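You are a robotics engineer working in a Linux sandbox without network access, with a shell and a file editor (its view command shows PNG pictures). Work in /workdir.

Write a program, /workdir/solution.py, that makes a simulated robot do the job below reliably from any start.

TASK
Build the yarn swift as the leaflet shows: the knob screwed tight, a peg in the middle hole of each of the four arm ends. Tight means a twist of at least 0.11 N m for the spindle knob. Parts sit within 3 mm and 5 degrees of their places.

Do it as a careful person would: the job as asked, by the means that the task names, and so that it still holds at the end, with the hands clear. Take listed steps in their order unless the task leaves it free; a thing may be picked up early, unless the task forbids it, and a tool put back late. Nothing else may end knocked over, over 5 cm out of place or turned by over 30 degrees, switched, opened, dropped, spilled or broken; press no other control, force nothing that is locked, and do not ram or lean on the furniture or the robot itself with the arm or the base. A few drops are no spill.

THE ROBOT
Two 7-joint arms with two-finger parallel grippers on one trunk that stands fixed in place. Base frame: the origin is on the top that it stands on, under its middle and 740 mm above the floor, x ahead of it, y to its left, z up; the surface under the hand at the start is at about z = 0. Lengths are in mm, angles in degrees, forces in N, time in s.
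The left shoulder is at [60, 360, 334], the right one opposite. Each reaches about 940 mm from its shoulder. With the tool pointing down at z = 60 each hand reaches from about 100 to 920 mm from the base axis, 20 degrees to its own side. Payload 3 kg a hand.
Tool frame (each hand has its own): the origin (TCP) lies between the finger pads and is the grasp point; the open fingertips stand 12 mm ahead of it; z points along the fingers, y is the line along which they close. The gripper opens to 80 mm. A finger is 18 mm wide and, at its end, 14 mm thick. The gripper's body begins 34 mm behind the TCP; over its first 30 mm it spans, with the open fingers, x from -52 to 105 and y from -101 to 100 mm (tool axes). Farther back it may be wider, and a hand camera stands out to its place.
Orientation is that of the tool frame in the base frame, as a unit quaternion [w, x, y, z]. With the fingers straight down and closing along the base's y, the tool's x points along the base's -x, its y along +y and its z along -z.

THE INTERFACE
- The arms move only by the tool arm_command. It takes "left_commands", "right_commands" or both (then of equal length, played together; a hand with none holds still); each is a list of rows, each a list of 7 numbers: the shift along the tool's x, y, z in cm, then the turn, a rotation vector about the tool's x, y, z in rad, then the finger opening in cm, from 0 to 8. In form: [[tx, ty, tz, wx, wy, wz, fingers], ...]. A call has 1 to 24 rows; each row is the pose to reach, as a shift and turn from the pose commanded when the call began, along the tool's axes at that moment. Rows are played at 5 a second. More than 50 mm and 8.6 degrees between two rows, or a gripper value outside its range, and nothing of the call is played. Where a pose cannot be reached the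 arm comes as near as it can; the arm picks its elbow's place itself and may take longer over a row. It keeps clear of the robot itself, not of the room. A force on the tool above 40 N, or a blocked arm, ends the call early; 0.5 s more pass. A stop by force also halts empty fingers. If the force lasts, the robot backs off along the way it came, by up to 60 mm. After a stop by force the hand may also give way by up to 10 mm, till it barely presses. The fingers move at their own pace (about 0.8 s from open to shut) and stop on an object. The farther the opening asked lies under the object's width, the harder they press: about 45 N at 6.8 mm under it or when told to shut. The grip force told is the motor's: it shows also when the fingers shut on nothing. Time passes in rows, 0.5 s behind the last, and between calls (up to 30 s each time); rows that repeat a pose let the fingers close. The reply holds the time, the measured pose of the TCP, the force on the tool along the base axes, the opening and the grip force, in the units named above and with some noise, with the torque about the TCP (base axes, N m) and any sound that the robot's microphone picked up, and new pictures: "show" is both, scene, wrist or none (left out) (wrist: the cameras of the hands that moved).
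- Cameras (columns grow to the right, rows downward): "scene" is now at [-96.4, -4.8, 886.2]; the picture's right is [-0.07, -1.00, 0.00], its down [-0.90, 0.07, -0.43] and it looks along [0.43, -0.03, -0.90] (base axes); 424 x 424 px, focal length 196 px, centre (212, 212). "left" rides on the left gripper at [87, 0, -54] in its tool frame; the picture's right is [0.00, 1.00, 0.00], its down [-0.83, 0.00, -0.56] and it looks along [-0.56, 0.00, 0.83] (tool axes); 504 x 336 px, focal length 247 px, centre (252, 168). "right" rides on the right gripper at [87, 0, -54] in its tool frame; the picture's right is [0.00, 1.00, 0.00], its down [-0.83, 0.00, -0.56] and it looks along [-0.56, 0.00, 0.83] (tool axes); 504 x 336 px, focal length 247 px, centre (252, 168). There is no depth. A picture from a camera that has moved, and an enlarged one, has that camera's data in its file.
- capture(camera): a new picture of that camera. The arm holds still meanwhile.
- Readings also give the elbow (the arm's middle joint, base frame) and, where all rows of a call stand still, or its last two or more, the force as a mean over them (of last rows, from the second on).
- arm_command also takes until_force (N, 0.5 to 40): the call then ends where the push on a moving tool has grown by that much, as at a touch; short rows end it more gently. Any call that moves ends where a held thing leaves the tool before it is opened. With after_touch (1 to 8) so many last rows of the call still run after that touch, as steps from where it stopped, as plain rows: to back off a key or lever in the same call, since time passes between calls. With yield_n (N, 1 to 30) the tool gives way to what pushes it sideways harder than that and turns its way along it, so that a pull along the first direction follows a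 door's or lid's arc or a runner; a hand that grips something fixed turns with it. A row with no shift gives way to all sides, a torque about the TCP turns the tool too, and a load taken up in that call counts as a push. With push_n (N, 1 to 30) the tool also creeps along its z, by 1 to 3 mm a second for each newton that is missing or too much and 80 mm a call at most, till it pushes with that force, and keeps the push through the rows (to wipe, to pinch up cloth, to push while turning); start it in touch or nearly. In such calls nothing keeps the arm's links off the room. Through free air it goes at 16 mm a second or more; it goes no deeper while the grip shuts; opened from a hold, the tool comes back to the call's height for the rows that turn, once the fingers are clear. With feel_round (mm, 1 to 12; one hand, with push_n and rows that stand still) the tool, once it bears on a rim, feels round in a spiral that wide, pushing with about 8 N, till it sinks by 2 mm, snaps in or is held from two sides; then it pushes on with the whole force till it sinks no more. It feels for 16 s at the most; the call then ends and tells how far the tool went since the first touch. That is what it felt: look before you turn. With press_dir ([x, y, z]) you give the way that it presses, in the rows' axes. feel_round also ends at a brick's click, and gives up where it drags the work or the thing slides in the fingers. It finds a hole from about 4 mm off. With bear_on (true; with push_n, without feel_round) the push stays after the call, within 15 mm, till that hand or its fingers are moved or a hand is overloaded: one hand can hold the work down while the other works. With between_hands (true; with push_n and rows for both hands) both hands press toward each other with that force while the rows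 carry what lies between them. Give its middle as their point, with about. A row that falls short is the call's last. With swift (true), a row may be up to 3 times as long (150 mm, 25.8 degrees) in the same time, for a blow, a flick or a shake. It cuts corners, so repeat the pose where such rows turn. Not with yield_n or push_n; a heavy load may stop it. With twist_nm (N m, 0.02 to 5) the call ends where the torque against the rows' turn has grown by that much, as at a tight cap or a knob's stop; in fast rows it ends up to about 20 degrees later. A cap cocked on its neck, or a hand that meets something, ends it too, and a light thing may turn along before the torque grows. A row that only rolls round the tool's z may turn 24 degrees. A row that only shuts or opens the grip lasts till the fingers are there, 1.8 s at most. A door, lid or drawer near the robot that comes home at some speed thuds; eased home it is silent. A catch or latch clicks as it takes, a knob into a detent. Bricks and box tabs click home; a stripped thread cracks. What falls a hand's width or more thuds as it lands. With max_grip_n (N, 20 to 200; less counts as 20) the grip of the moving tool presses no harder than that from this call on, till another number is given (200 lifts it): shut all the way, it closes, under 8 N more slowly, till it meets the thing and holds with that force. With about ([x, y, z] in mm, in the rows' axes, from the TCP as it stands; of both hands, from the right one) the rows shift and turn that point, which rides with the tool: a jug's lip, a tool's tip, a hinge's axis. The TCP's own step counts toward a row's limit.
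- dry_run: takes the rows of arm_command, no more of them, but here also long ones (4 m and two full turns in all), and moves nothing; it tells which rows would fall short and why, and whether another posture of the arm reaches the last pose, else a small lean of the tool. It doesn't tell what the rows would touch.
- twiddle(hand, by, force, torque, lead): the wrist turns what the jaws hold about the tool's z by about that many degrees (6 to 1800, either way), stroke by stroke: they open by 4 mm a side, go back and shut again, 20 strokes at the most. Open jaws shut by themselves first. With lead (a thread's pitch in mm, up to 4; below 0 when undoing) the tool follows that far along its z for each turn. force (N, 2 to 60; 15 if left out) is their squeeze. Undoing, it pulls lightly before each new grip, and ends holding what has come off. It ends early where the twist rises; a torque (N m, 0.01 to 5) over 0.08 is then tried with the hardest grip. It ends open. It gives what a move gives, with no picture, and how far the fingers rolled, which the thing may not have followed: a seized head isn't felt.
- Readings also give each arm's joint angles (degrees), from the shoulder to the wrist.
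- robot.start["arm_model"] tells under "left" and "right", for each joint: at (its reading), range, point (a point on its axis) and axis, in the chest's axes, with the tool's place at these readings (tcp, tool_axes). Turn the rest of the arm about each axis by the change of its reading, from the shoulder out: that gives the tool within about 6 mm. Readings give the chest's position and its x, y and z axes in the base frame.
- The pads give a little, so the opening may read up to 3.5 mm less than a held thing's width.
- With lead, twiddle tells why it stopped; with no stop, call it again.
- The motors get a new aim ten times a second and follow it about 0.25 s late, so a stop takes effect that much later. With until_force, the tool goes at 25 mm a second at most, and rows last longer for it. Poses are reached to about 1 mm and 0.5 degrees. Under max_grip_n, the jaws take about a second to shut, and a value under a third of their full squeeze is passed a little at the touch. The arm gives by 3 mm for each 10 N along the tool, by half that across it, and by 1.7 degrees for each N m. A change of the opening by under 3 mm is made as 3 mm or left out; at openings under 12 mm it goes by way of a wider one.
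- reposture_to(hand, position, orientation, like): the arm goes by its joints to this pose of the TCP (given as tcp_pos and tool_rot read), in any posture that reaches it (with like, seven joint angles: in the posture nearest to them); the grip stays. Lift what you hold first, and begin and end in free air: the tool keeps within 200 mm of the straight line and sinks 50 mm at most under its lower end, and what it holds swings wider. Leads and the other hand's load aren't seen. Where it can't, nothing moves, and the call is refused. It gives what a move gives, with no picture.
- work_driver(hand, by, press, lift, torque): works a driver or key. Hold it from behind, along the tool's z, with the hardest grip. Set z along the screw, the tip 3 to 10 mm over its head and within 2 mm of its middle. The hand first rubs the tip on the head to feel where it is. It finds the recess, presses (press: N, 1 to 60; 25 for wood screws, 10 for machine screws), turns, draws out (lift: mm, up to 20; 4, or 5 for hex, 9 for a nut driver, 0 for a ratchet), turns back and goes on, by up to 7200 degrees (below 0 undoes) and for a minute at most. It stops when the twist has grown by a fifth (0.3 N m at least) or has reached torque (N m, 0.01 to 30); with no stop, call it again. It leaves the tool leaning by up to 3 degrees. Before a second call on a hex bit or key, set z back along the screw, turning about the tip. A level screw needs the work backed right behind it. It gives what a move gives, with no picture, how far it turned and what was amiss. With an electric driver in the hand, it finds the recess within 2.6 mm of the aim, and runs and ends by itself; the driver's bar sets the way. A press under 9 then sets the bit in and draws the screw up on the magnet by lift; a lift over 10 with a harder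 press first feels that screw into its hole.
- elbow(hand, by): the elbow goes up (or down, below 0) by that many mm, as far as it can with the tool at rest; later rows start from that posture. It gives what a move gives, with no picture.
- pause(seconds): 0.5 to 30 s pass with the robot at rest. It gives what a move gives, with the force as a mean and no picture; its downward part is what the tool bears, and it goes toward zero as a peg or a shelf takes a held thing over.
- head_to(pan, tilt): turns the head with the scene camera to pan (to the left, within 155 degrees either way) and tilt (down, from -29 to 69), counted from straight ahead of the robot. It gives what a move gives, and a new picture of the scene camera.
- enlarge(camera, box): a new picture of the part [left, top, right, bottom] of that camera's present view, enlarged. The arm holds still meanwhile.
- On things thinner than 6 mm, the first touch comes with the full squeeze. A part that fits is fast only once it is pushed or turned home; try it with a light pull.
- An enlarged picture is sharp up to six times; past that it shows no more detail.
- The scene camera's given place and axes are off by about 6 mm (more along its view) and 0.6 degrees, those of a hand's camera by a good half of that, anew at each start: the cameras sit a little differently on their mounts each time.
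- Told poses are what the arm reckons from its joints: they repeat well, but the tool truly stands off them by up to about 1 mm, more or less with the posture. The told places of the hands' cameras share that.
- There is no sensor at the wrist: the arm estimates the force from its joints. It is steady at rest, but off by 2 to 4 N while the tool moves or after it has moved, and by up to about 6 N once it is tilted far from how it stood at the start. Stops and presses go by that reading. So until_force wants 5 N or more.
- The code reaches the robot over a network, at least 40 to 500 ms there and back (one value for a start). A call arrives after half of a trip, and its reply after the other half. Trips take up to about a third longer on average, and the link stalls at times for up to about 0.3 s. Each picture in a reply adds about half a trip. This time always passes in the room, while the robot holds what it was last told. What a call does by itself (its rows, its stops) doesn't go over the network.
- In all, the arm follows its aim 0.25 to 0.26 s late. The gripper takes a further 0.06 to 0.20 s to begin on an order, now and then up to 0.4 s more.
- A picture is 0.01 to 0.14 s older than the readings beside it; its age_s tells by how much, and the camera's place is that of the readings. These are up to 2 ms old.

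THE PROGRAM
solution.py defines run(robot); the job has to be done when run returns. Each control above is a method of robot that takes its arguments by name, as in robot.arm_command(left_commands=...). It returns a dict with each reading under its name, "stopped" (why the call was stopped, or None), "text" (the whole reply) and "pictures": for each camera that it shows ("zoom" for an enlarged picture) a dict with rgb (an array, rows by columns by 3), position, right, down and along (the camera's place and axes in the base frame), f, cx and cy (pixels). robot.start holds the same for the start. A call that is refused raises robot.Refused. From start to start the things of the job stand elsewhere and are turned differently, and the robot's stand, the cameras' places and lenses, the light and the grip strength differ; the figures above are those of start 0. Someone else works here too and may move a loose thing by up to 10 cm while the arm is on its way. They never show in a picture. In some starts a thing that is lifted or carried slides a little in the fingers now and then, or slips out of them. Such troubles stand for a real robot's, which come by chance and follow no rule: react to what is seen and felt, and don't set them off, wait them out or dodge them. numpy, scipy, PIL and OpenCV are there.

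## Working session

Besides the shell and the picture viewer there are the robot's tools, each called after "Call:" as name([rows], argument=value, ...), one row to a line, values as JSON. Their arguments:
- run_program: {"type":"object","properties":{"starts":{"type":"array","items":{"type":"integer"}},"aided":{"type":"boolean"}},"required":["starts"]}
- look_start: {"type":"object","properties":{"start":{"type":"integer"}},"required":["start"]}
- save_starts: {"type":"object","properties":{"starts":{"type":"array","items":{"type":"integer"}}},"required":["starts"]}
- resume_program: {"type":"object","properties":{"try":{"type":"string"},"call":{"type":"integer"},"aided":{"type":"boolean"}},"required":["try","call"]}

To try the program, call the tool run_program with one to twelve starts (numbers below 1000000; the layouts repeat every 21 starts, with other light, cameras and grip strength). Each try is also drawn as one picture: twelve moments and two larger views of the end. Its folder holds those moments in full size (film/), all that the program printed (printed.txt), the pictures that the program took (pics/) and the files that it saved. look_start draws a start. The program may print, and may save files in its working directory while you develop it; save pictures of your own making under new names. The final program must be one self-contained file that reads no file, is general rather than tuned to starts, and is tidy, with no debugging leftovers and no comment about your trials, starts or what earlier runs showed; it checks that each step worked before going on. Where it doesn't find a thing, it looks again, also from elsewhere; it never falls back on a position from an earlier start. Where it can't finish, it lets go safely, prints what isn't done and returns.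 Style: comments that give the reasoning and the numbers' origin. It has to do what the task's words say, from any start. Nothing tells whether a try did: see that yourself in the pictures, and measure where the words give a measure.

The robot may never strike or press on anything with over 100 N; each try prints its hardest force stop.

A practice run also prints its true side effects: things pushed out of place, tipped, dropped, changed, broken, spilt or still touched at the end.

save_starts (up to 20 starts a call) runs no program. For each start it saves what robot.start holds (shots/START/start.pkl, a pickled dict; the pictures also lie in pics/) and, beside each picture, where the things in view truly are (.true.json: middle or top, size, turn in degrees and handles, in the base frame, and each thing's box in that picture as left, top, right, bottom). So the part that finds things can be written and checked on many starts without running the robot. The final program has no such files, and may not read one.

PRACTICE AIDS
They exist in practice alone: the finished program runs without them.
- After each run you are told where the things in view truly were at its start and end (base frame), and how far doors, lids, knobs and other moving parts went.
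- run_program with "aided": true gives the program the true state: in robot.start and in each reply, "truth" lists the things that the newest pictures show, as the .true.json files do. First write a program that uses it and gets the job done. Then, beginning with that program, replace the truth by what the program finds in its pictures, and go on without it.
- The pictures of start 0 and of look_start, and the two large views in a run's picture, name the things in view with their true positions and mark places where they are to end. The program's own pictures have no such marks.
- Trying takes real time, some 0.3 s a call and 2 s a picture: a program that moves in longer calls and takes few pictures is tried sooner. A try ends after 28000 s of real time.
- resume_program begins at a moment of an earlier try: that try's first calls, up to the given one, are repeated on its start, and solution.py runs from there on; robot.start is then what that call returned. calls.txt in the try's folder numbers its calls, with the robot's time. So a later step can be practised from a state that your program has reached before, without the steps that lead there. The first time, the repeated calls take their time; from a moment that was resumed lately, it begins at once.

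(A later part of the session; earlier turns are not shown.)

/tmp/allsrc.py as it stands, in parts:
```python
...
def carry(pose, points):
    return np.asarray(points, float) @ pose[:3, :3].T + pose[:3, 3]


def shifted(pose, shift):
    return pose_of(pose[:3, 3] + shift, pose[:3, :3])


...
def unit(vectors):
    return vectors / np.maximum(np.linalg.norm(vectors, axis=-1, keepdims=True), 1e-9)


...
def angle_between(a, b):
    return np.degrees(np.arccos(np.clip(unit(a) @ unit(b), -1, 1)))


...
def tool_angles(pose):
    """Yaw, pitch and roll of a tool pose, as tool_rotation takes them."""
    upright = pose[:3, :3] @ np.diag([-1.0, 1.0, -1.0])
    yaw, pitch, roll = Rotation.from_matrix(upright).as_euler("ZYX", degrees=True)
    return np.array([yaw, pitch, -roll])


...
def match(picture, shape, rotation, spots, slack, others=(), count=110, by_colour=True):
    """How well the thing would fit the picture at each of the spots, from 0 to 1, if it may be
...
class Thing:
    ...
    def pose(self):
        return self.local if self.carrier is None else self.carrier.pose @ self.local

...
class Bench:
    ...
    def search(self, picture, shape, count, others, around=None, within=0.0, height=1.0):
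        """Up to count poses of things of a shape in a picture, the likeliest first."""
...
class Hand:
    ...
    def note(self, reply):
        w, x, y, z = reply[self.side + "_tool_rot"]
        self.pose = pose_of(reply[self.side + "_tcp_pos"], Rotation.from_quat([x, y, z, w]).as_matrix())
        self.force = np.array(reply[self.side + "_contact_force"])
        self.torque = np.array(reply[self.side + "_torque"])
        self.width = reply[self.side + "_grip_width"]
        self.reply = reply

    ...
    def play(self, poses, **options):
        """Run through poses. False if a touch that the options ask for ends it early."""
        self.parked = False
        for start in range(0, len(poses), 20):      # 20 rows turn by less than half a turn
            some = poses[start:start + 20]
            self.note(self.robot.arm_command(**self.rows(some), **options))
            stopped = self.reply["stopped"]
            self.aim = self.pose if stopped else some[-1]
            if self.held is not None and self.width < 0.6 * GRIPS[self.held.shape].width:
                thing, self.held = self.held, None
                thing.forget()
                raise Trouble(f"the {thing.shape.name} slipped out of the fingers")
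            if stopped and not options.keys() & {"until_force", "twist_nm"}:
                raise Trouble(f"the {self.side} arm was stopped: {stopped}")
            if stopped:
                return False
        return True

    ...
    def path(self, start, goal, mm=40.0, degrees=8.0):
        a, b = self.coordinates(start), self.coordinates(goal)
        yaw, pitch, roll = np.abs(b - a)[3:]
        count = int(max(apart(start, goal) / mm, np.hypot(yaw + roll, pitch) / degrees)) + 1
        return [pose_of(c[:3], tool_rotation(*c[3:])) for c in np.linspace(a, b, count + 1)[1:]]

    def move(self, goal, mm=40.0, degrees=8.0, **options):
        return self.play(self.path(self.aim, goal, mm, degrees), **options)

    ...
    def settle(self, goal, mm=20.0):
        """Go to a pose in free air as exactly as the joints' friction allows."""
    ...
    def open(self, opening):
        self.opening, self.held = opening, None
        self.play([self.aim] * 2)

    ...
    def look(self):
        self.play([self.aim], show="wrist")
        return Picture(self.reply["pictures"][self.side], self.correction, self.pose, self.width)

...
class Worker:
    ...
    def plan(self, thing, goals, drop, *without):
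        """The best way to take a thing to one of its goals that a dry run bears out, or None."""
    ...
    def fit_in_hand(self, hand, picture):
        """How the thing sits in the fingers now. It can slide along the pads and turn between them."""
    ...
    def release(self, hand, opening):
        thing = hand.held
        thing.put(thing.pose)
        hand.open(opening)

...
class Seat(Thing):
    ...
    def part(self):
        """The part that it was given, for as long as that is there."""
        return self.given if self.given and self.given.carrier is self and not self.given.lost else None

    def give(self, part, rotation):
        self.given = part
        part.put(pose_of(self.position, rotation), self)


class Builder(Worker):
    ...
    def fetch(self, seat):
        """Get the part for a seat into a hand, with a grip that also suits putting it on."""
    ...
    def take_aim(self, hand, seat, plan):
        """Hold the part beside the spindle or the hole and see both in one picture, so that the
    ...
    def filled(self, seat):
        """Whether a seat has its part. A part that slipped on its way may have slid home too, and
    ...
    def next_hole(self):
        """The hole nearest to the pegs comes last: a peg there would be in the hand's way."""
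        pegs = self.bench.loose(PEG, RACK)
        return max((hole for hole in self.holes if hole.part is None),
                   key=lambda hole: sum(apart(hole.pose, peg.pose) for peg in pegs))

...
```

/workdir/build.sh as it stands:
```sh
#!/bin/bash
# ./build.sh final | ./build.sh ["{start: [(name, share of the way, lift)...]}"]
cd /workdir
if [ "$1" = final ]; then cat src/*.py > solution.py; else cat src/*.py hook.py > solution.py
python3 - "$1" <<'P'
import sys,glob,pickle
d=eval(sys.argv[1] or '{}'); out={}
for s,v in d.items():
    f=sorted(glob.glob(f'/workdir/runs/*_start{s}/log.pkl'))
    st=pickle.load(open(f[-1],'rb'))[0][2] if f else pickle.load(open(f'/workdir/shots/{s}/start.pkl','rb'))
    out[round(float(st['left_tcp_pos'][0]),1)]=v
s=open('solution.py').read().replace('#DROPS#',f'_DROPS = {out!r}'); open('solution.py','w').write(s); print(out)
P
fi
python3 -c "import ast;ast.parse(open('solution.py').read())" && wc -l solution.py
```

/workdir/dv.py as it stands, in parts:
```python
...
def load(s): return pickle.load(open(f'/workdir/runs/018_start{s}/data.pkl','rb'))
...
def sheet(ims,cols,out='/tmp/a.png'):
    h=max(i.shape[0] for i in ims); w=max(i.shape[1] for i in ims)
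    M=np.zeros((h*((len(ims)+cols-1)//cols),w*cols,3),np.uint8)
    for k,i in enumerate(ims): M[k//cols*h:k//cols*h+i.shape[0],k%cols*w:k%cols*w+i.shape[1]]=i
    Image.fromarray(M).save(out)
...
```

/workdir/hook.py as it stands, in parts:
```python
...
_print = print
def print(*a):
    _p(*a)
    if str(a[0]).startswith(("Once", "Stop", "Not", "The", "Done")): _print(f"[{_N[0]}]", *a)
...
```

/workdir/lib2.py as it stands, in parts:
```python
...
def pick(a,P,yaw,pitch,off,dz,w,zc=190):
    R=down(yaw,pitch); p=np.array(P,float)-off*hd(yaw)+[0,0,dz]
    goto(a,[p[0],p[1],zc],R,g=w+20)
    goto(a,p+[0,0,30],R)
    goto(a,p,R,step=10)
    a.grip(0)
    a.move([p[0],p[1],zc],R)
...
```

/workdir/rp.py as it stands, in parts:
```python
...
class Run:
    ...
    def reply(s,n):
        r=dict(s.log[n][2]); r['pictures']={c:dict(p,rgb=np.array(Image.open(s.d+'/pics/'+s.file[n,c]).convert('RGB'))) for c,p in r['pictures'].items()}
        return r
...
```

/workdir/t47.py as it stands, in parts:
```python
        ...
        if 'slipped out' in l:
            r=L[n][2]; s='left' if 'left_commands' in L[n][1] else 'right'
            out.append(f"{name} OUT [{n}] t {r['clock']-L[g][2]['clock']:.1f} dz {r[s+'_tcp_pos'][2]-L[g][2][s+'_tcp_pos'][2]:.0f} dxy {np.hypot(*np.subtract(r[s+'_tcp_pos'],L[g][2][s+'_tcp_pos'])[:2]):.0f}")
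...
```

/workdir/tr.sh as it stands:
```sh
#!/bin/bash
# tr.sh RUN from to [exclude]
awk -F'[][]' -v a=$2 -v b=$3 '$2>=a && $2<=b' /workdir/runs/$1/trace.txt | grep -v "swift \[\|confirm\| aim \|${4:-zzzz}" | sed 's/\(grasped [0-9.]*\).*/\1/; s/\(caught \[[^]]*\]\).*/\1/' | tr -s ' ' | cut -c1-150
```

View /tmp/a.png

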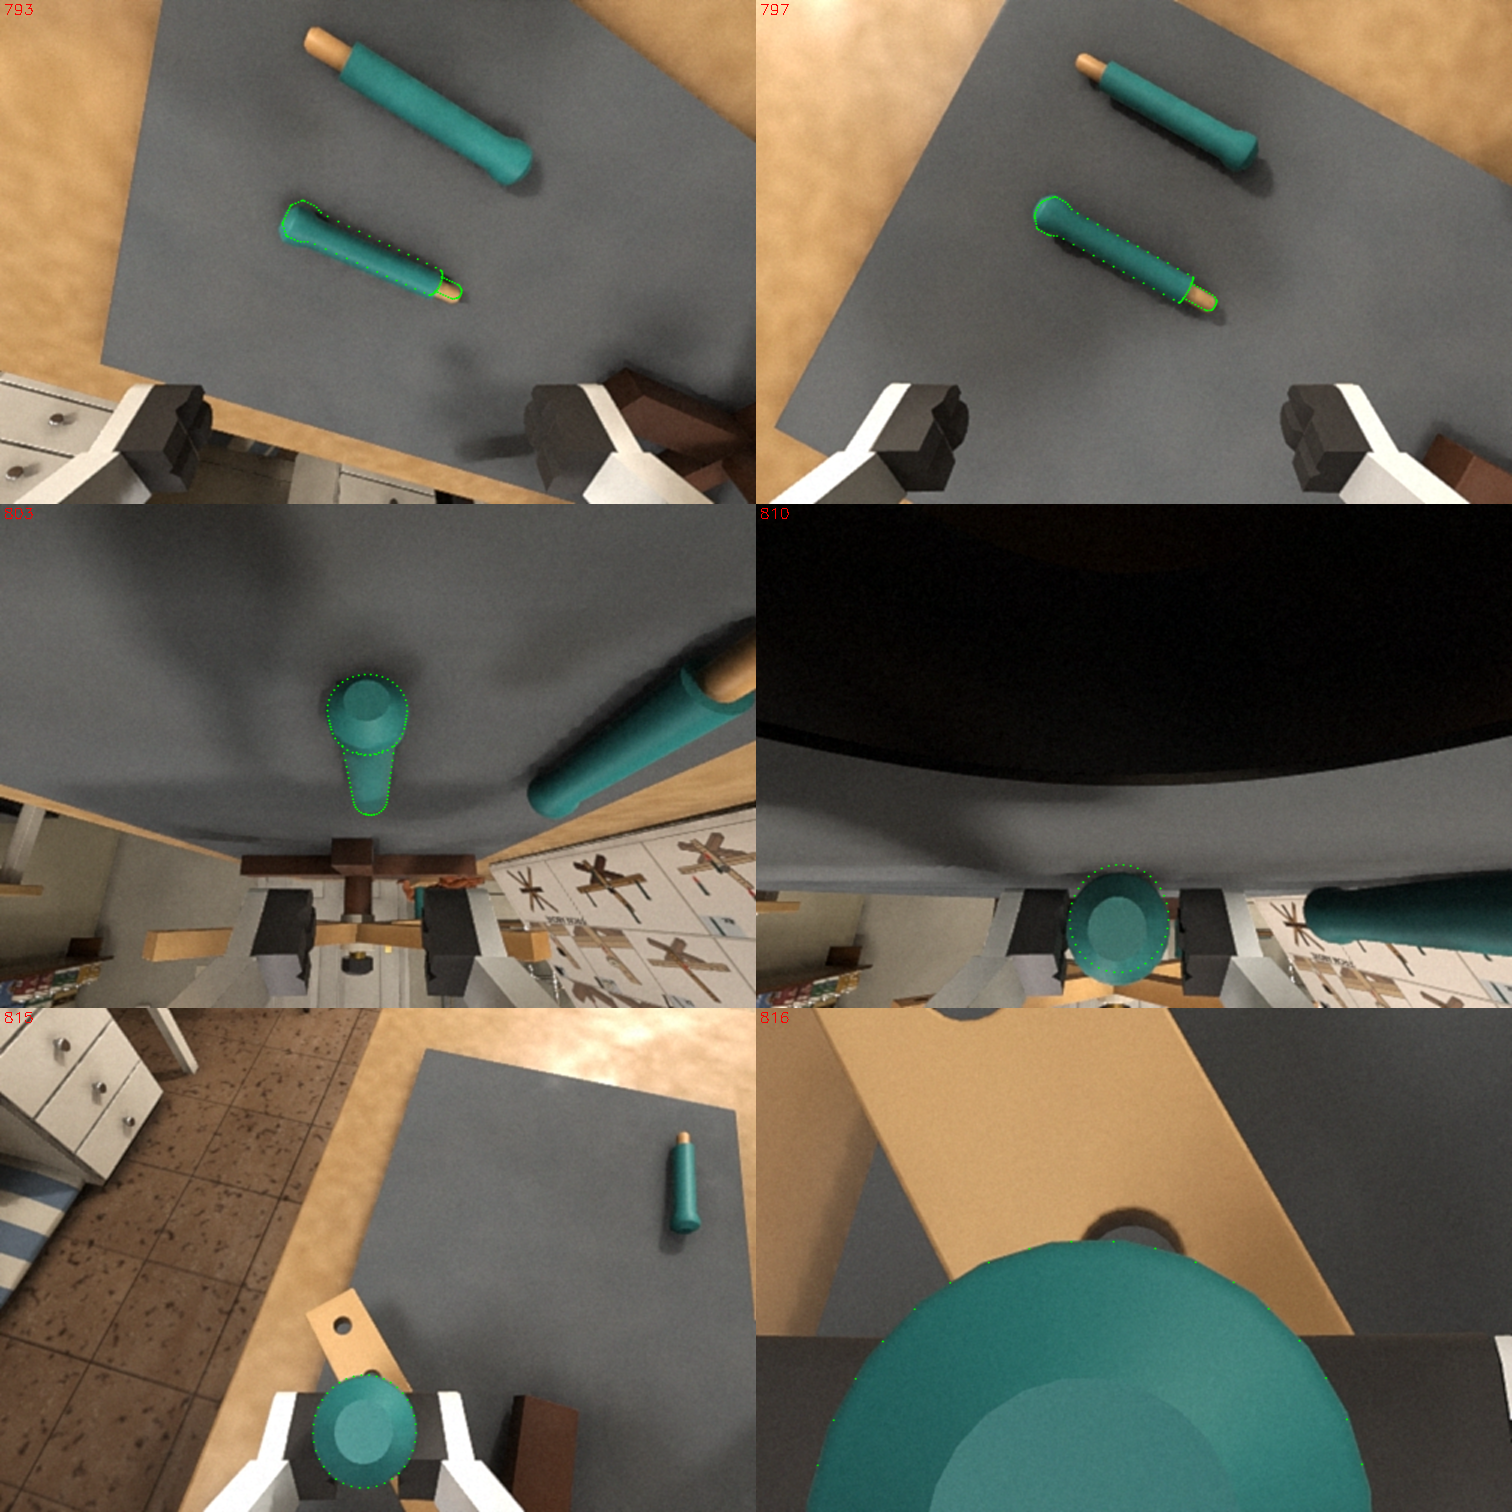

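```bash
cd /workdir && python3 - <<'P'
import glob,re,collections
rows=[]
for f in sorted(glob.glob('runs/0[34]*/trace.txt')):
    place=None;ins=None
    for l in open(f):
        m=re.search(r'plan (left|right) cost ([\d.]+) open (\d+) pick \[(.*?)\] place \[(.*?)\]',l)
        if m: place=[float(x) for x in m[5].split()]; pick=[float(x) for x in m[4].split()]
        m=re.search(r'inserted entry 16 end \S+ at (\S+) .*caught (\[.*?\])',l)
        if m: ins=(float(m[1]),len(eval(m[2])))
        m=re.search(r'sits peg (\w+)',l)
        if m and ins: rows.append((f.split('/')[1],place[4],pick[2]<60,*ins,m[1])); ins=None
print(len(rows),collections.Counter((r[2],r[-1]) for r in rows))
print('pitch, racked:',sorted(collections.Counter(round(r[1]/8)*8 for r in rows if not r[2]).items()))
print('stopped above 2.5:',[r for r in rows if r[3]>2.5])
print('lying:',[(r[1],r[3],r[4],r[5]) for r in rows if r[2]])
print('failed:',[r for r in rows if r[-1]=='False'])
P
sed -n 286,345p src/g_job.py
```

```text
242 Counter({(False, 'True'): 231, (True, 'True'): 6, (True, 'False'): 3, (False, 'False'): 2})
pitch, racked: [(0, 65), (16, 167), (24, 1)]
stopped above 2.5: [('045_start95', 56.0, True, 6.3, 0, 'False')]
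lying: [(56.0, -0.6, 0, 'False'), (-40.0, -1.1, 0, 'True'), (-40.0, 1.8, 0, 'False'), (64.0, -1.3, 0, 'True'), (80.0, -0.1, 0, 'True'), (-40.0, -0.2, 0, 'True'), (-40.0, -0.1, 0, 'True'), (56.0, 6.3, 0, 'False'), (-48.0, 0.4, 0, 'True')]
failed: [('032_start0', 56.0, True, -0.6, 0, 'False'), ('032_start4', 16.0, False, 0.6, 0, 'False'), ('032_start4', -40.0, True, 1.8, 0, 'False'), ('040_start147', -0.0, False, -0.7, 1, 'False'), ('045_start95', 56.0, True, 6.3, 0, 'False')]
        elif apart(pose, seat.pose) > 4.5:
            part.put(pose)
        else:
            seat.give(part, seat.pose[:3, :3])
            self.locate_swift(picture)
        return seat.part is not None

    def mount(self, seat):
        if not self.filled(seat):
            self.put_on(seat)
            if not self.filled(seat):
                raise Trouble(f"the {seat.shape.name} does not sit in its place")

    def stack_up(self, last):
        """Fill a seat on the spindle, and first any under it whose part had to come off again."""
        for seat in self.stack[:self.stack.index(last) + 1]:
            if seat is last or seat.part is None:
                self.square_up()
                self.mount(seat)

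    def swing(self, yaw):
        """Turn the arms about the spindle until the lower one stands at a yaw from the foot."""
        self.view_swift(self.wheel.position)
        axis, bar = self.bench.base.position, self.mounted(ARM)[-1]
        angle, room = wrap(yaw - heading(self.wheel.local[:3, 0]), 180), self.room(bar)
        ways = [(cost + hand.effort(tool, room) + hand.strain(swung(tool, axis, angle)), hand, tool, opening)
                for cost, grip, opening in grips_on(bar, room)
                for hand, tool in itertools.product(self.hands, [bar.pose @ grip])]
        cost, hand, tool, opening = min(ways, key=first, default=[np.inf] * 4)
        if cost == np.inf:
            raise Trouble("there is no way to turn the arms")
        self.travel(self.use(hand), shifted(tool, 45 * Z), opening)
        hand.reach_down(tool)
        hand.shut_on(bar.shape)
        hand.play([swung(tool, axis, part) for part in [*steps(0, angle, 3), angle, angle]])
        hand.open(opening)
        self.wheel.put(swung(self.wheel.pose, axis, angle), self.bench.base)
        self.view_swift(self.wheel.position)

    def square_up(self, slack=2.5):
        """Turn the arms back to the leaflet's 45 degrees from the feet if they are over slack off."""
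        def error():
            return wrap(45 - heading(self.wheel.local[:3, 0]), 180)

        if not self.mounted(ARM):
            self.wheel.local = WHEEL
        if abs(error()) > slack:
            self.swing(45)
            if abs(error()) > 2.5:
                raise Trouble("the arms do not stand as the leaflet shows")

    def holds_fast(self, hand, zero):
        """Turn on in small steps to learn whether the knob is tight. The reading of the twist can be
        0.2 N m off, so the camera has to confirm it: only a tight knob drags the whole swift round.
        A push from the side may turn it by 2 degrees as well, so it has to follow by twice that."""
        def yaws():
            self.locate_swift(hand.look())
            return np.array([heading(part.pose[:3, 0]) for part in (self.bench.base, self.wheel)])

        before, twists = yaws(), []
```

```bash
cd /workdir && for r in 032_start0 032_start4 040_start147; do echo == $r; grep -B7 -A4 "sits peg False" runs/$r/trace.txt | grep -v "swift \[\|confirm" | sed 's/\(grasped [0-9.]*\).*/\1/; s/\(caught \[[^]]*\]\).*/\1/' | tr -s ' ' | cut -c1-150; done; grep -h "examine peg" runs/0[34]*/trace.txt | awk '{for(i=1;i<=NF;i++) if($i=="tilt" && $(i+1)>60) print}' | tr -s ' ' | cut -c1-70 | tail -22
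```

```text
== 032_start0
[915] grasped 13.9
[920] in hand [-18.3 -0.1 13.8] [-0.2 -2.4 -0.4] s 1.00
[921] aim [-0.8 0.1 0. ]
[932] inserted entry 16 end 0.0 at -0.6 off [-0.3 0.3] caught []
[936] sits peg False [-0.5 -0.6 -0.1] tilt 1.7 q 0.04
[938] seek peg None
[938] Once more: the peg does not sit in its place.
[942] seek peg None
== 032_start4
[1053] grasped 15.0
[1057] in hand [ 2.7 -0.9 6.2] [ -0.2 -10.7 -0.1] s 0.81
[1058] aim [ 0.6 -1.4 -0. ]
[1068] inserted entry 16 end 0.0 at 0.6 off [ 0.7 -0.6] caught []
[1072] sits peg False [ 0.2 -0.3 -0.1] tilt 1.8 q 0.00
[1074] seek peg None
[1074] Once more: the peg does not sit in its place.
[1078] seek peg None
--
[1281] grasped 14.2
[1286] in hand [ 0.7 -0. 0.8] [-0.4 2.9 0.2] s 0.88
[1287] aim [0.3 1.1 0. ]
[1296] inserted entry 16 end 0.0 at 1.8 off [0.5 0.4] caught []
[1300] sits peg False [-0.5 -0.8 3.2] tilt 2.4 q 0.00
[1302] seek peg None
[1302] Once more: the peg does not sit in its place.
[1306] seek peg None
== 040_start147
[654] grasped 14.8
[658] in hand [0.2 0.7 0.4] [-0.1 0.4 -0. ] s 0.98
[659] aim [2.6 2.8 0. ]
[670] inserted entry 16 end 0.0 at -0.7 off [ 0.5 -0.3] caught ['20']
[674] sits peg False [ 0.1 -0.2 -0.2] tilt 4.6 q 0.93
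[676] seek peg (array([ 2.8, 1.4, -1.1]), '[ 628.1 -128.6 132.4] yaw 135.0 tilt 0.8')
[676] home [515.9 -20.2 22. ] yaw 89.7 tilt 0.0 -> [515.9 -20.2 22. ] yaw 89.7 tilt 0.0 of [515. -20. 22.] yaw 89.9 tilt 0.0
[684] examine peg [415.1 228.2 65.5] yaw 0.2 tilt 0.0 moved [-0.1 0.1 0. ] lost []
[976] examine peg [ 567.9 -249.8 19.5] yaw -90.8 tilt 90.0 moved [-2.2
[1008] examine peg [ 568.8 -249.4 19.5] yaw -90.7 tilt 90.0 moved [-1.
[1045] examine peg [ 576. -252.3 19.5] yaw -88.9 tilt 90.0 moved [-3.5
[1068] examine peg [ 576.2 -252.2 19.5] yaw -88.8 tilt 90.0 moved [ 0.
[1088] examine peg [ 576.5 -250.6 19.5] yaw -90.3 tilt 90.0 moved [ 0.
[1125] examine peg [ 577.8 -252. 19.5] yaw -90.5 tilt 90.0 moved [-3.7
[8] examine peg [502.4 220.4 19.5] yaw -179.4 tilt 90.0 moved [ 2. -0.
[8] examine peg [ 568.4 -249.9 19.5] yaw -0.1 tilt 90.0 moved [-2.3 0.
[41] examine peg [ 568.3 -250. 19.5] yaw -0.1 tilt 90.0 moved [-0.7 -0
[72] examine peg [500.8 298.5 19.5] yaw 0.3 tilt 90.0 moved [ 0.4 -2. 
[105] examine peg [500.8 295.9 19.5] yaw 0.5 tilt 90.0 moved [ 0.3 -2.
[140] examine peg [502.3 218.8 19.5] yaw 0.8 tilt 90.0 moved [ 1.4 -0.
[625] examine peg [ 419.6 -246.3 20.4] yaw 89.5 tilt 90.0 moved [-0.3 
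[722] examine peg [ 459.4 -338.7 19.8] yaw -179.4 tilt 90.0 moved [-0.
[787] examine peg [ 459.4 -339. 19.5] yaw 0.5 tilt 90.0 moved [ 0.6 1.
[688] examine peg [ 421.3 -240.3 19.5] yaw -89.9 tilt 90.0 moved [ 0.4
[784] examine peg [ 422.6 -321.2 19.5] yaw 91.4 tilt 90.0 moved [ 3.4 
[704] examine peg [ 419.3 -239.5 21.2] yaw 89.5 tilt 90.2 moved [ 0.4 
[767] examine peg [ 495.3 -339.8 20.4] yaw 179.5 tilt 90.0 moved [-4.6
[797] examine peg [ 495.6 -339.2 19.5] yaw -0.1 tilt 90.0 moved [ 2.4 
[1006] examine peg [ 420.7 -357.8 20.1] yaw -3.0 tilt 88.8 moved [-0.2
[1089] examine peg [ 420.5 -359.6 19.5] yaw 179.1 tilt 90.0 moved [-1.
```

```bash
cd /workdir && grep -l "STATE" *.py *.sh; ls *.sh; cat $(grep -l "STATE" *.py *.sh | grep -v '^st.py' | head -1); sed -n '/^def refine/,/^def calibrate/p' src/b_vision.py | head -90; sed -n '/^def support/,/^def likeliest/p' src/b_vision.py | head -60
```

```text
mkres.py
st.py
build.sh
tr.sh
"""mkres.py RUN CALL 'python lines run with b' : dev build that resumes with the state of that moment"""
from st import *
import base64,zlib,subprocess
subprocess.run(['./build.sh',os.environ.get('DROPS','')])
D={}
for run,n,code in zip(sys.argv[1::3],sys.argv[2::3],sys.argv[3::3]):
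    R=Run(run); n=int(n); r=R.log[n][2]
    D[tuple(r['left_tcp_pos'])+tuple(r['right_tcp_pos'])]=(state(run,n),code,R.log[0][2]['arm_model'])
blob=base64.b64encode(zlib.compress(pickle.dumps(D))).decode()
s=open('solution.py').read()+STATE+f'''
import base64 as _b, zlib as _z
_RES=_pk.loads(_z.decompress(_b.b64decode({blob!r})))
def _run(robot):
    here=np.array([*robot.start['left_tcp_pos'],*robot.start['right_tcp_pos']])
    d,code,model=_RES[min(_RES,key=lambda k:np.linalg.norm(here-k))]
    robot.start=dict(robot.start,arm_model=model)
    b=Builder(robot); _restore(b,d)
    try: exec(code,dict(globals(),b=b))
    except Trouble as t: print(f"Stopped: {{t}}.")
    b.withdraw(); print("Done; undone:",b.undone())
'''
open('solution.py','w').write(s)
def refine(pictures, shape, pose, spread, others=(), axes=np.eye(3), reaches=(5, 3, 2, 2)):
    """Pull a nearly right pose onto the pictures' edges. spread is along and about the axes."""
    drift = np.zeros(6)
    for reach in reaches:
        parts = [edge_equations(picture, shape, pose, others, reach) for picture in pictures]
        points, rates, offsets, clear = (np.concatenate(column) for column in zip(*parts))
        jacobian = np.hstack([rates @ axes, np.cross(points - pose[:3, 3], rates) @ axes])
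        step = solve(jacobian, offsets, clear, reach, spread, drift)
        pose, drift = nudged(pose, step, axes), drift + step
    return pose


def calibrate(pictures, shape, poses):
def support(pictures, shape, pose, others=()):
    """The share of a thing's visible outline that lies on clear edges. The worst picture counts,
    so that a thing which moved between the pictures has little."""
    tallies = [hits(picture, shape, pose, others) for picture in pictures]
    return min((np.average(hit, weights=weight) for hit, weight in tallies if len(hit)), default=0.0)


def evidence(pictures, shape, pose, others=()):
    """The length of a thing's edges that are found, less that of those that are missing."""
    tallies = [hits(picture, shape, pose, others) for picture in pictures]
    return sum((2 * hit - 1) @ weight for hit, weight in tallies)


def likeliest(pictures, shape, poses, others=()):
```

```bash
cd /workdir && ./tr.sh 045_start32 735 800 "plan?"; ./tr.sh 045_start116 780 830 "plan?"
```

```text
[738] put down peg [ 419.2 -320.6 20.3] yaw 90.0 tilt 89.9
[738] Once more: the peg could not be taken as it lay.
[747] examine peg [414.7 228. 65.5] yaw 0.0 tilt 0.0 moved [ 0.5 -0.5 -0. ] lost []
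[752] plan right cost 1.8 open 27 pick [414.7 228. 92. 105. -0. -0. ] place [ 623.9 -130.9 160. 59.7 -0. -0. ]
[760] grasped 14.9
[764] in hand [-0.4 0.6 -0.2] [ 0.1 -0.1 0. ] s 0.99
[773] inserted entry 16 end 0.0 at -0.6 off [ 0. -0.] caught []
[777] sits peg True [0.3 0.1 0.4] tilt 0.9 q 0.92
[777] home [514.7 -20.8 22. ] yaw 90.3 tilt 0.0 -> [514.7 -20.8 22. ] yaw 90.3 tilt 0.0 of [514.6 -20. 22. ] yaw 89.7 tilt 0.0
[784] examine peg [ 422.6 -321.2 19.5] yaw 91.4 tilt 90.0 moved [ 3.4 -0.6 -0.8] lost []
[786] plan right cost 12.2 open 27 pick [ 452.1 -320.5 26.6 1.4 50. 0. ] place [ 410.8 -136.1 163. 135.4 -40. 0. ]
[794] grasped 14.2
[799] in hand [ 1.1 0. -4.3] [-0. 3.6 -0.1] s 0.99
[787] examine peg [ 459.4 -339. 19.5] yaw 0.5 tilt 90.0 moved [ 0.6 1.2 -0.8] lost []
[789] plan right cost 13.9 open 27 pick [ 459.7 -368.5 26.6 -89.5 50. 0. ] place [626.9 84.3 163. 105.3 -40. -0. ]
[801] grasped 14.3
[806] in hand [ 1.4 -0.4 -4.5] [ 0.2 3.7 -0.3] s 0.99
[817] inserted entry 16 end 0.0 at -0.2 off [-0.2 0. ] caught []
[822] sits peg True [ 0.7 -1. -0.4] tilt 0.6 q 0.89
[822] home [514.8 -19.8 22. ] yaw 90.2 tilt 0.0 -> [514.8 -19.8 22. ] yaw 90.2 tilt 0.0 of [515.1 -19.4 22. ] yaw 89.9 tilt 0.0
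[828] examine peg [415. 344.3 65.5] yaw 0.9 tilt 0.0 moved [-0.3 -0.2 0. ] lost []
[830] plan left cost 2.4 open 27 pick [415. 344.3 94. 0.9 16. 0. ] place [404.5 89.2 162. -44.7 16. 0. ]
```

```bash
cd /workdir && cat > exp1.txt <<'P'
for _ in range(3):
    seat=b.next_hole(); hand,plan=b.fetch(seat); part=hand.held
    for dx,dy in ((7,0),(-7,0),(0,7),(0,0)):
        tool=b.take_aim(hand,seat,plan)
        t=shifted(tool,dx*unit(tool[:3,0]*[1,1,0])+dy*tool[:3,1])
        hand.settle(shifted(t,20*Z)); out=[]
        while (h:=hand.pose[2,3]-t[2,3])>0.8:
            hand.move(shifted(t,Z*max(h-3,-0.5)),mm=1.6); s=hand.pose[2,3]-t[2,3]; out.append(f"{s:.1f}/{hand.force[2]:.0f}")
            if s>h-1.2: break
        pic=hand.look(); b.fit_in_hand(hand,pic)
        _print("exp",_N[0],round(tool_angles(t)[1]),dx,dy,*out,"tip",carry(part.pose,-50.8*Z)-seat.position+34.5*Z,"tilt",round(angle_between(part.pose[:3,2],Z),1))
        if dx or dy: hand.move(shifted(hand.aim,30*Z))
    rot=(tool@part.local)[:3,:3]; b.release(hand,plan.opening); seat.give(part,rot); _print(b.filled(seat))
P
time python3 mkres.py 045_start32 738 "$(cat exp1.txt)"
```

```text
{}
2376 solution.py
real	1m12.657s
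user	1m29.746s
sys	0m0.213s
```

Call:
resume_program(try="045_start32", call=738)

```text
start 32: the program ran to its end; ended at 1644 s after 262 calls; force stops 0; side effects: none; picture: runs/046_start32/film.png
truly, at the start (base frame, mm): cross foot middle [410.0, -315.0, 22.0], turned 90.0 degrees; swift spacer middle [515.0, -230.0, 31.0], turned 90.0 degrees; swift arm middle [565.0, -313.0, 20.0], turned 89.0 degrees; nylon washer middle [515.0, -310.0, 15.0], turned 90.0 degrees; swift arm middle [620.0, 216.0, 20.0], turned 90.0 degrees; nylon washer middle [358.0, 169.0, 12.0], turned 159.0 degrees; yarn peg middle [415.0, 170.0, 66.0], turned 90.0 degrees; yarn peg middle [415.0, 228.0, 66.0], turned 90.0 degrees; yarn peg middle [415.0, 286.0, 66.0], turned 90.0 degrees; yarn peg middle [415.0, 344.0, 66.0], turned 90.0 degrees; spindle knob middle [515.0, 280.0, 22.0], turned 90.0 degrees; swift foot with spindle middle [515.0, -20.0, 67.0], turned 90.0 degrees; grey project board middle [515.0, -20.0, 16.0], turned 90.0 degrees; orange t-shirt middle [339.0, 569.0, 31.0], its own corners (two of the hem, then the upper outer ends) [[327.0, 601.0, 9.0], [320.0, 575.0, 1.0], [252.0, 511.0, 1.0], [438.0, 596.0, 2.0]], the middle of its top edge [355.0, 525.0, 2.0], 22% lying open
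truly, at the end (base frame, mm): cross foot middle [516.0, -20.0, 22.0], turned -180.0 degrees; swift spacer middle [517.0, -20.0, 53.0], turned 29.0 degrees; swift arm middle [516.0, -20.0, 90.0], turned 135.0 degrees; nylon washer middle [516.0, -20.0, 103.0], turned 150.0 degrees; swift arm middle [516.0, -20.0, 90.0], turned 45.0 degrees; yarn peg middle [407.0, -131.0, 133.0], turned 72.0 degrees; yarn peg middle [626.0, -129.0, 133.0], turned 48.0 degrees; yarn peg middle [625.0, 90.0, 133.0], turned 13.0 degrees; yarn peg middle [415.0, 344.0, 66.0], turned 90.0 degrees; spindle knob middle [516.0, -20.0, 119.0], turned 54.0 degrees; orange t-shirt middle [339.0, 569.0, 31.0], its own corners (two of the hem, then the upper outer ends) [[327.0, 601.0, 9.0], [320.0, 575.0, 1.0], [252.0, 511.0, 1.0], [438.0, 596.0, 2.0]], the middle of its top edge [355.0, 525.0, 2.0], 22% lying open
exp 38 0 7 0 16.7/-1 13.1/2 9.9/3 7.1/2 6.0/6 tip [  0.6  -4.4 -10.4] tilt 0.4
exp 52 0 -7 0 16.6/1 13.2/1 10.2/0 7.7/3 6.3/4 5.6/6 tip [  6.6   8.1 -10.8] tilt 0.1
exp 69 0 0 7 17.0/2 13.4/1 10.7/2 7.9/2 6.8/3 tip [-3.8  5.1 -9.8] tilt 0.2
exp 84 0 0 0 16.6/0 13.9/0 11.1/1 7.7/-0 5.1/2 2.4/1 -0.2/1 tip [  2.2   1.6 -17.1] tilt 0.8
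True
exp 124 -43 7 0 16.8/2 13.8/2 11.3/1 7.8/2 6.0/4 5.1/6 tip [  7.   -6.2 -11.2] tilt 0.2
exp 139 -43 -7 0 17.3/0 13.9/-1 11.2/1 8.4/1 6.8/3 5.5/6 4.7/8 tip [ -2.9   3.8 -12. ] tilt 0.5
exp 155 -43 0 7 17.8/-0 14.2/1 11.4/2 8.1/4 5.8/4 4.4/7 3.6/7 tip [ -1.9  -6.3 -12.5] tilt 0.3
exp 173 -43 0 0 16.4/2 12.7/1 9.0/-0 5.8/1 1.7/1 -0.5/2 tip [  2.9  -0.5 -16.9] tilt 0.5
True
exp 210 15 7 0 16.9/1 13.9/2 10.9/3 8.2/3 5.7/4 4.7/7 tip [  2.4   7.3 -12. ] tilt 0.5
exp 223 15 -7 0 16.8/1 13.4/1 9.9/2 7.2/3 6.1/6 tip [ -1.3  -6.4 -10.2] tilt 0.2
exp 238 15 0 7 17.1/0 14.6/2 11.9/2 8.3/2 5.9/5 4.7/7 tip [  7.6  -1.  -11.6] tilt 0.4
exp 256 15 0 0 17.4/0 14.1/1 10.3/1 7.0/2 3.4/2 -0.2/2 tip [  0.9   0.1 -16.6] tilt 0.3
True
[262] Done; undone: ['an arm end has no peg']
calls 262 cpu 11
```

```bash
cd /workdir && python3 - <<'P'
from dv import *
from rp import Run
R=Run('046_start32')
ims=[]
for n in (38,124,210,84,173,256):
    r=R.reply(n)
    for c,p in r['pictures'].items():
        im=cv2.resize(np.uint8(p['rgb']),(504,336)); cv2.putText(im,f'{n} {c}',(3,14),0,.5,(255,0,0)); ims.append(im)
sheet(ims,3)
# force statistics of the normal peg insertions
import glob,re
rows=[]
for f in sorted(glob.glob('runs/0[34]*/trace.txt')):
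    run=f.split('/')[1]
    if not os.path.exists(f'runs/{run}/log.pkl'): continue
    L=pickle.load(open(f'runs/{run}/log.pkl','rb')); a=None; last=None
    for l in open(f):
        m=re.match(r'\[(\d+)\]\s+aim',l)
        if m: a=int(m[1])
        m=re.match(r'\[(\d+)\]\s+inserted entry 16 end \S+ at (\S+)',l)
        if m and a:
            n=int(m[1]); h='left' if 'left_commands' in L[n][1] else 'right'
            z0=L[n][2][h+'_tcp_pos'][2]-float(m[2])
            last=[(round(L[i][2][h+'_tcp_pos'][2]-z0,1),L[i][2][h+'_contact_force'][2]) for i in range(a+1,n+1) if L[i][0]=='arm_command']
        m=re.search(r'sits peg (\w+).* q (\S+)',l)
        if m and last:
            free=np.median([f for z,f in last if z>12]); rows.append((last[-1][1]-free,run,float(m[2])>0.3,last)); last=None
g=np.array([r[0] for r in rows if r[2]]); print(len(g),np.percentile(g,[50,75,90,95,99,100]))
for r in rows:
    if not r[2] or r[0]>4: print(round(r[0],1),r[1],r[2],r[3][-7:])
P
```

```text
238 [0.4  1.   1.73 2.   2.56 2.95]
2.2 032_start0 False [(17.1, 2.5), (14.1, 2.5), (11.2, 1.8), (8.3, 2.6), (5.5, 2.5), (2.4, 2.1), (-0.6, 3.3)]
1.7 032_start4 False [(14.1, -0.3), (11.6, -0.1), (9.1, 0.4), (6.5, 0.4), (4.2, 0.5), (1.7, 0.2), (0.6, 0.8)]
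6.5 032_start4 False [(16.5, 0.8), (13.5, 0.2), (10.4, 0.8), (6.8, 1.0), (4.4, 1.8), (2.7, 4.2), (1.8, 6.7)]
3.6 045_start95 False [(19.7, 0.8), (16.6, 1.6), (14.1, 2.4), (11.7, 1.8), (9.0, 1.7), (7.2, 2.9), (6.3, 5.2)]
```

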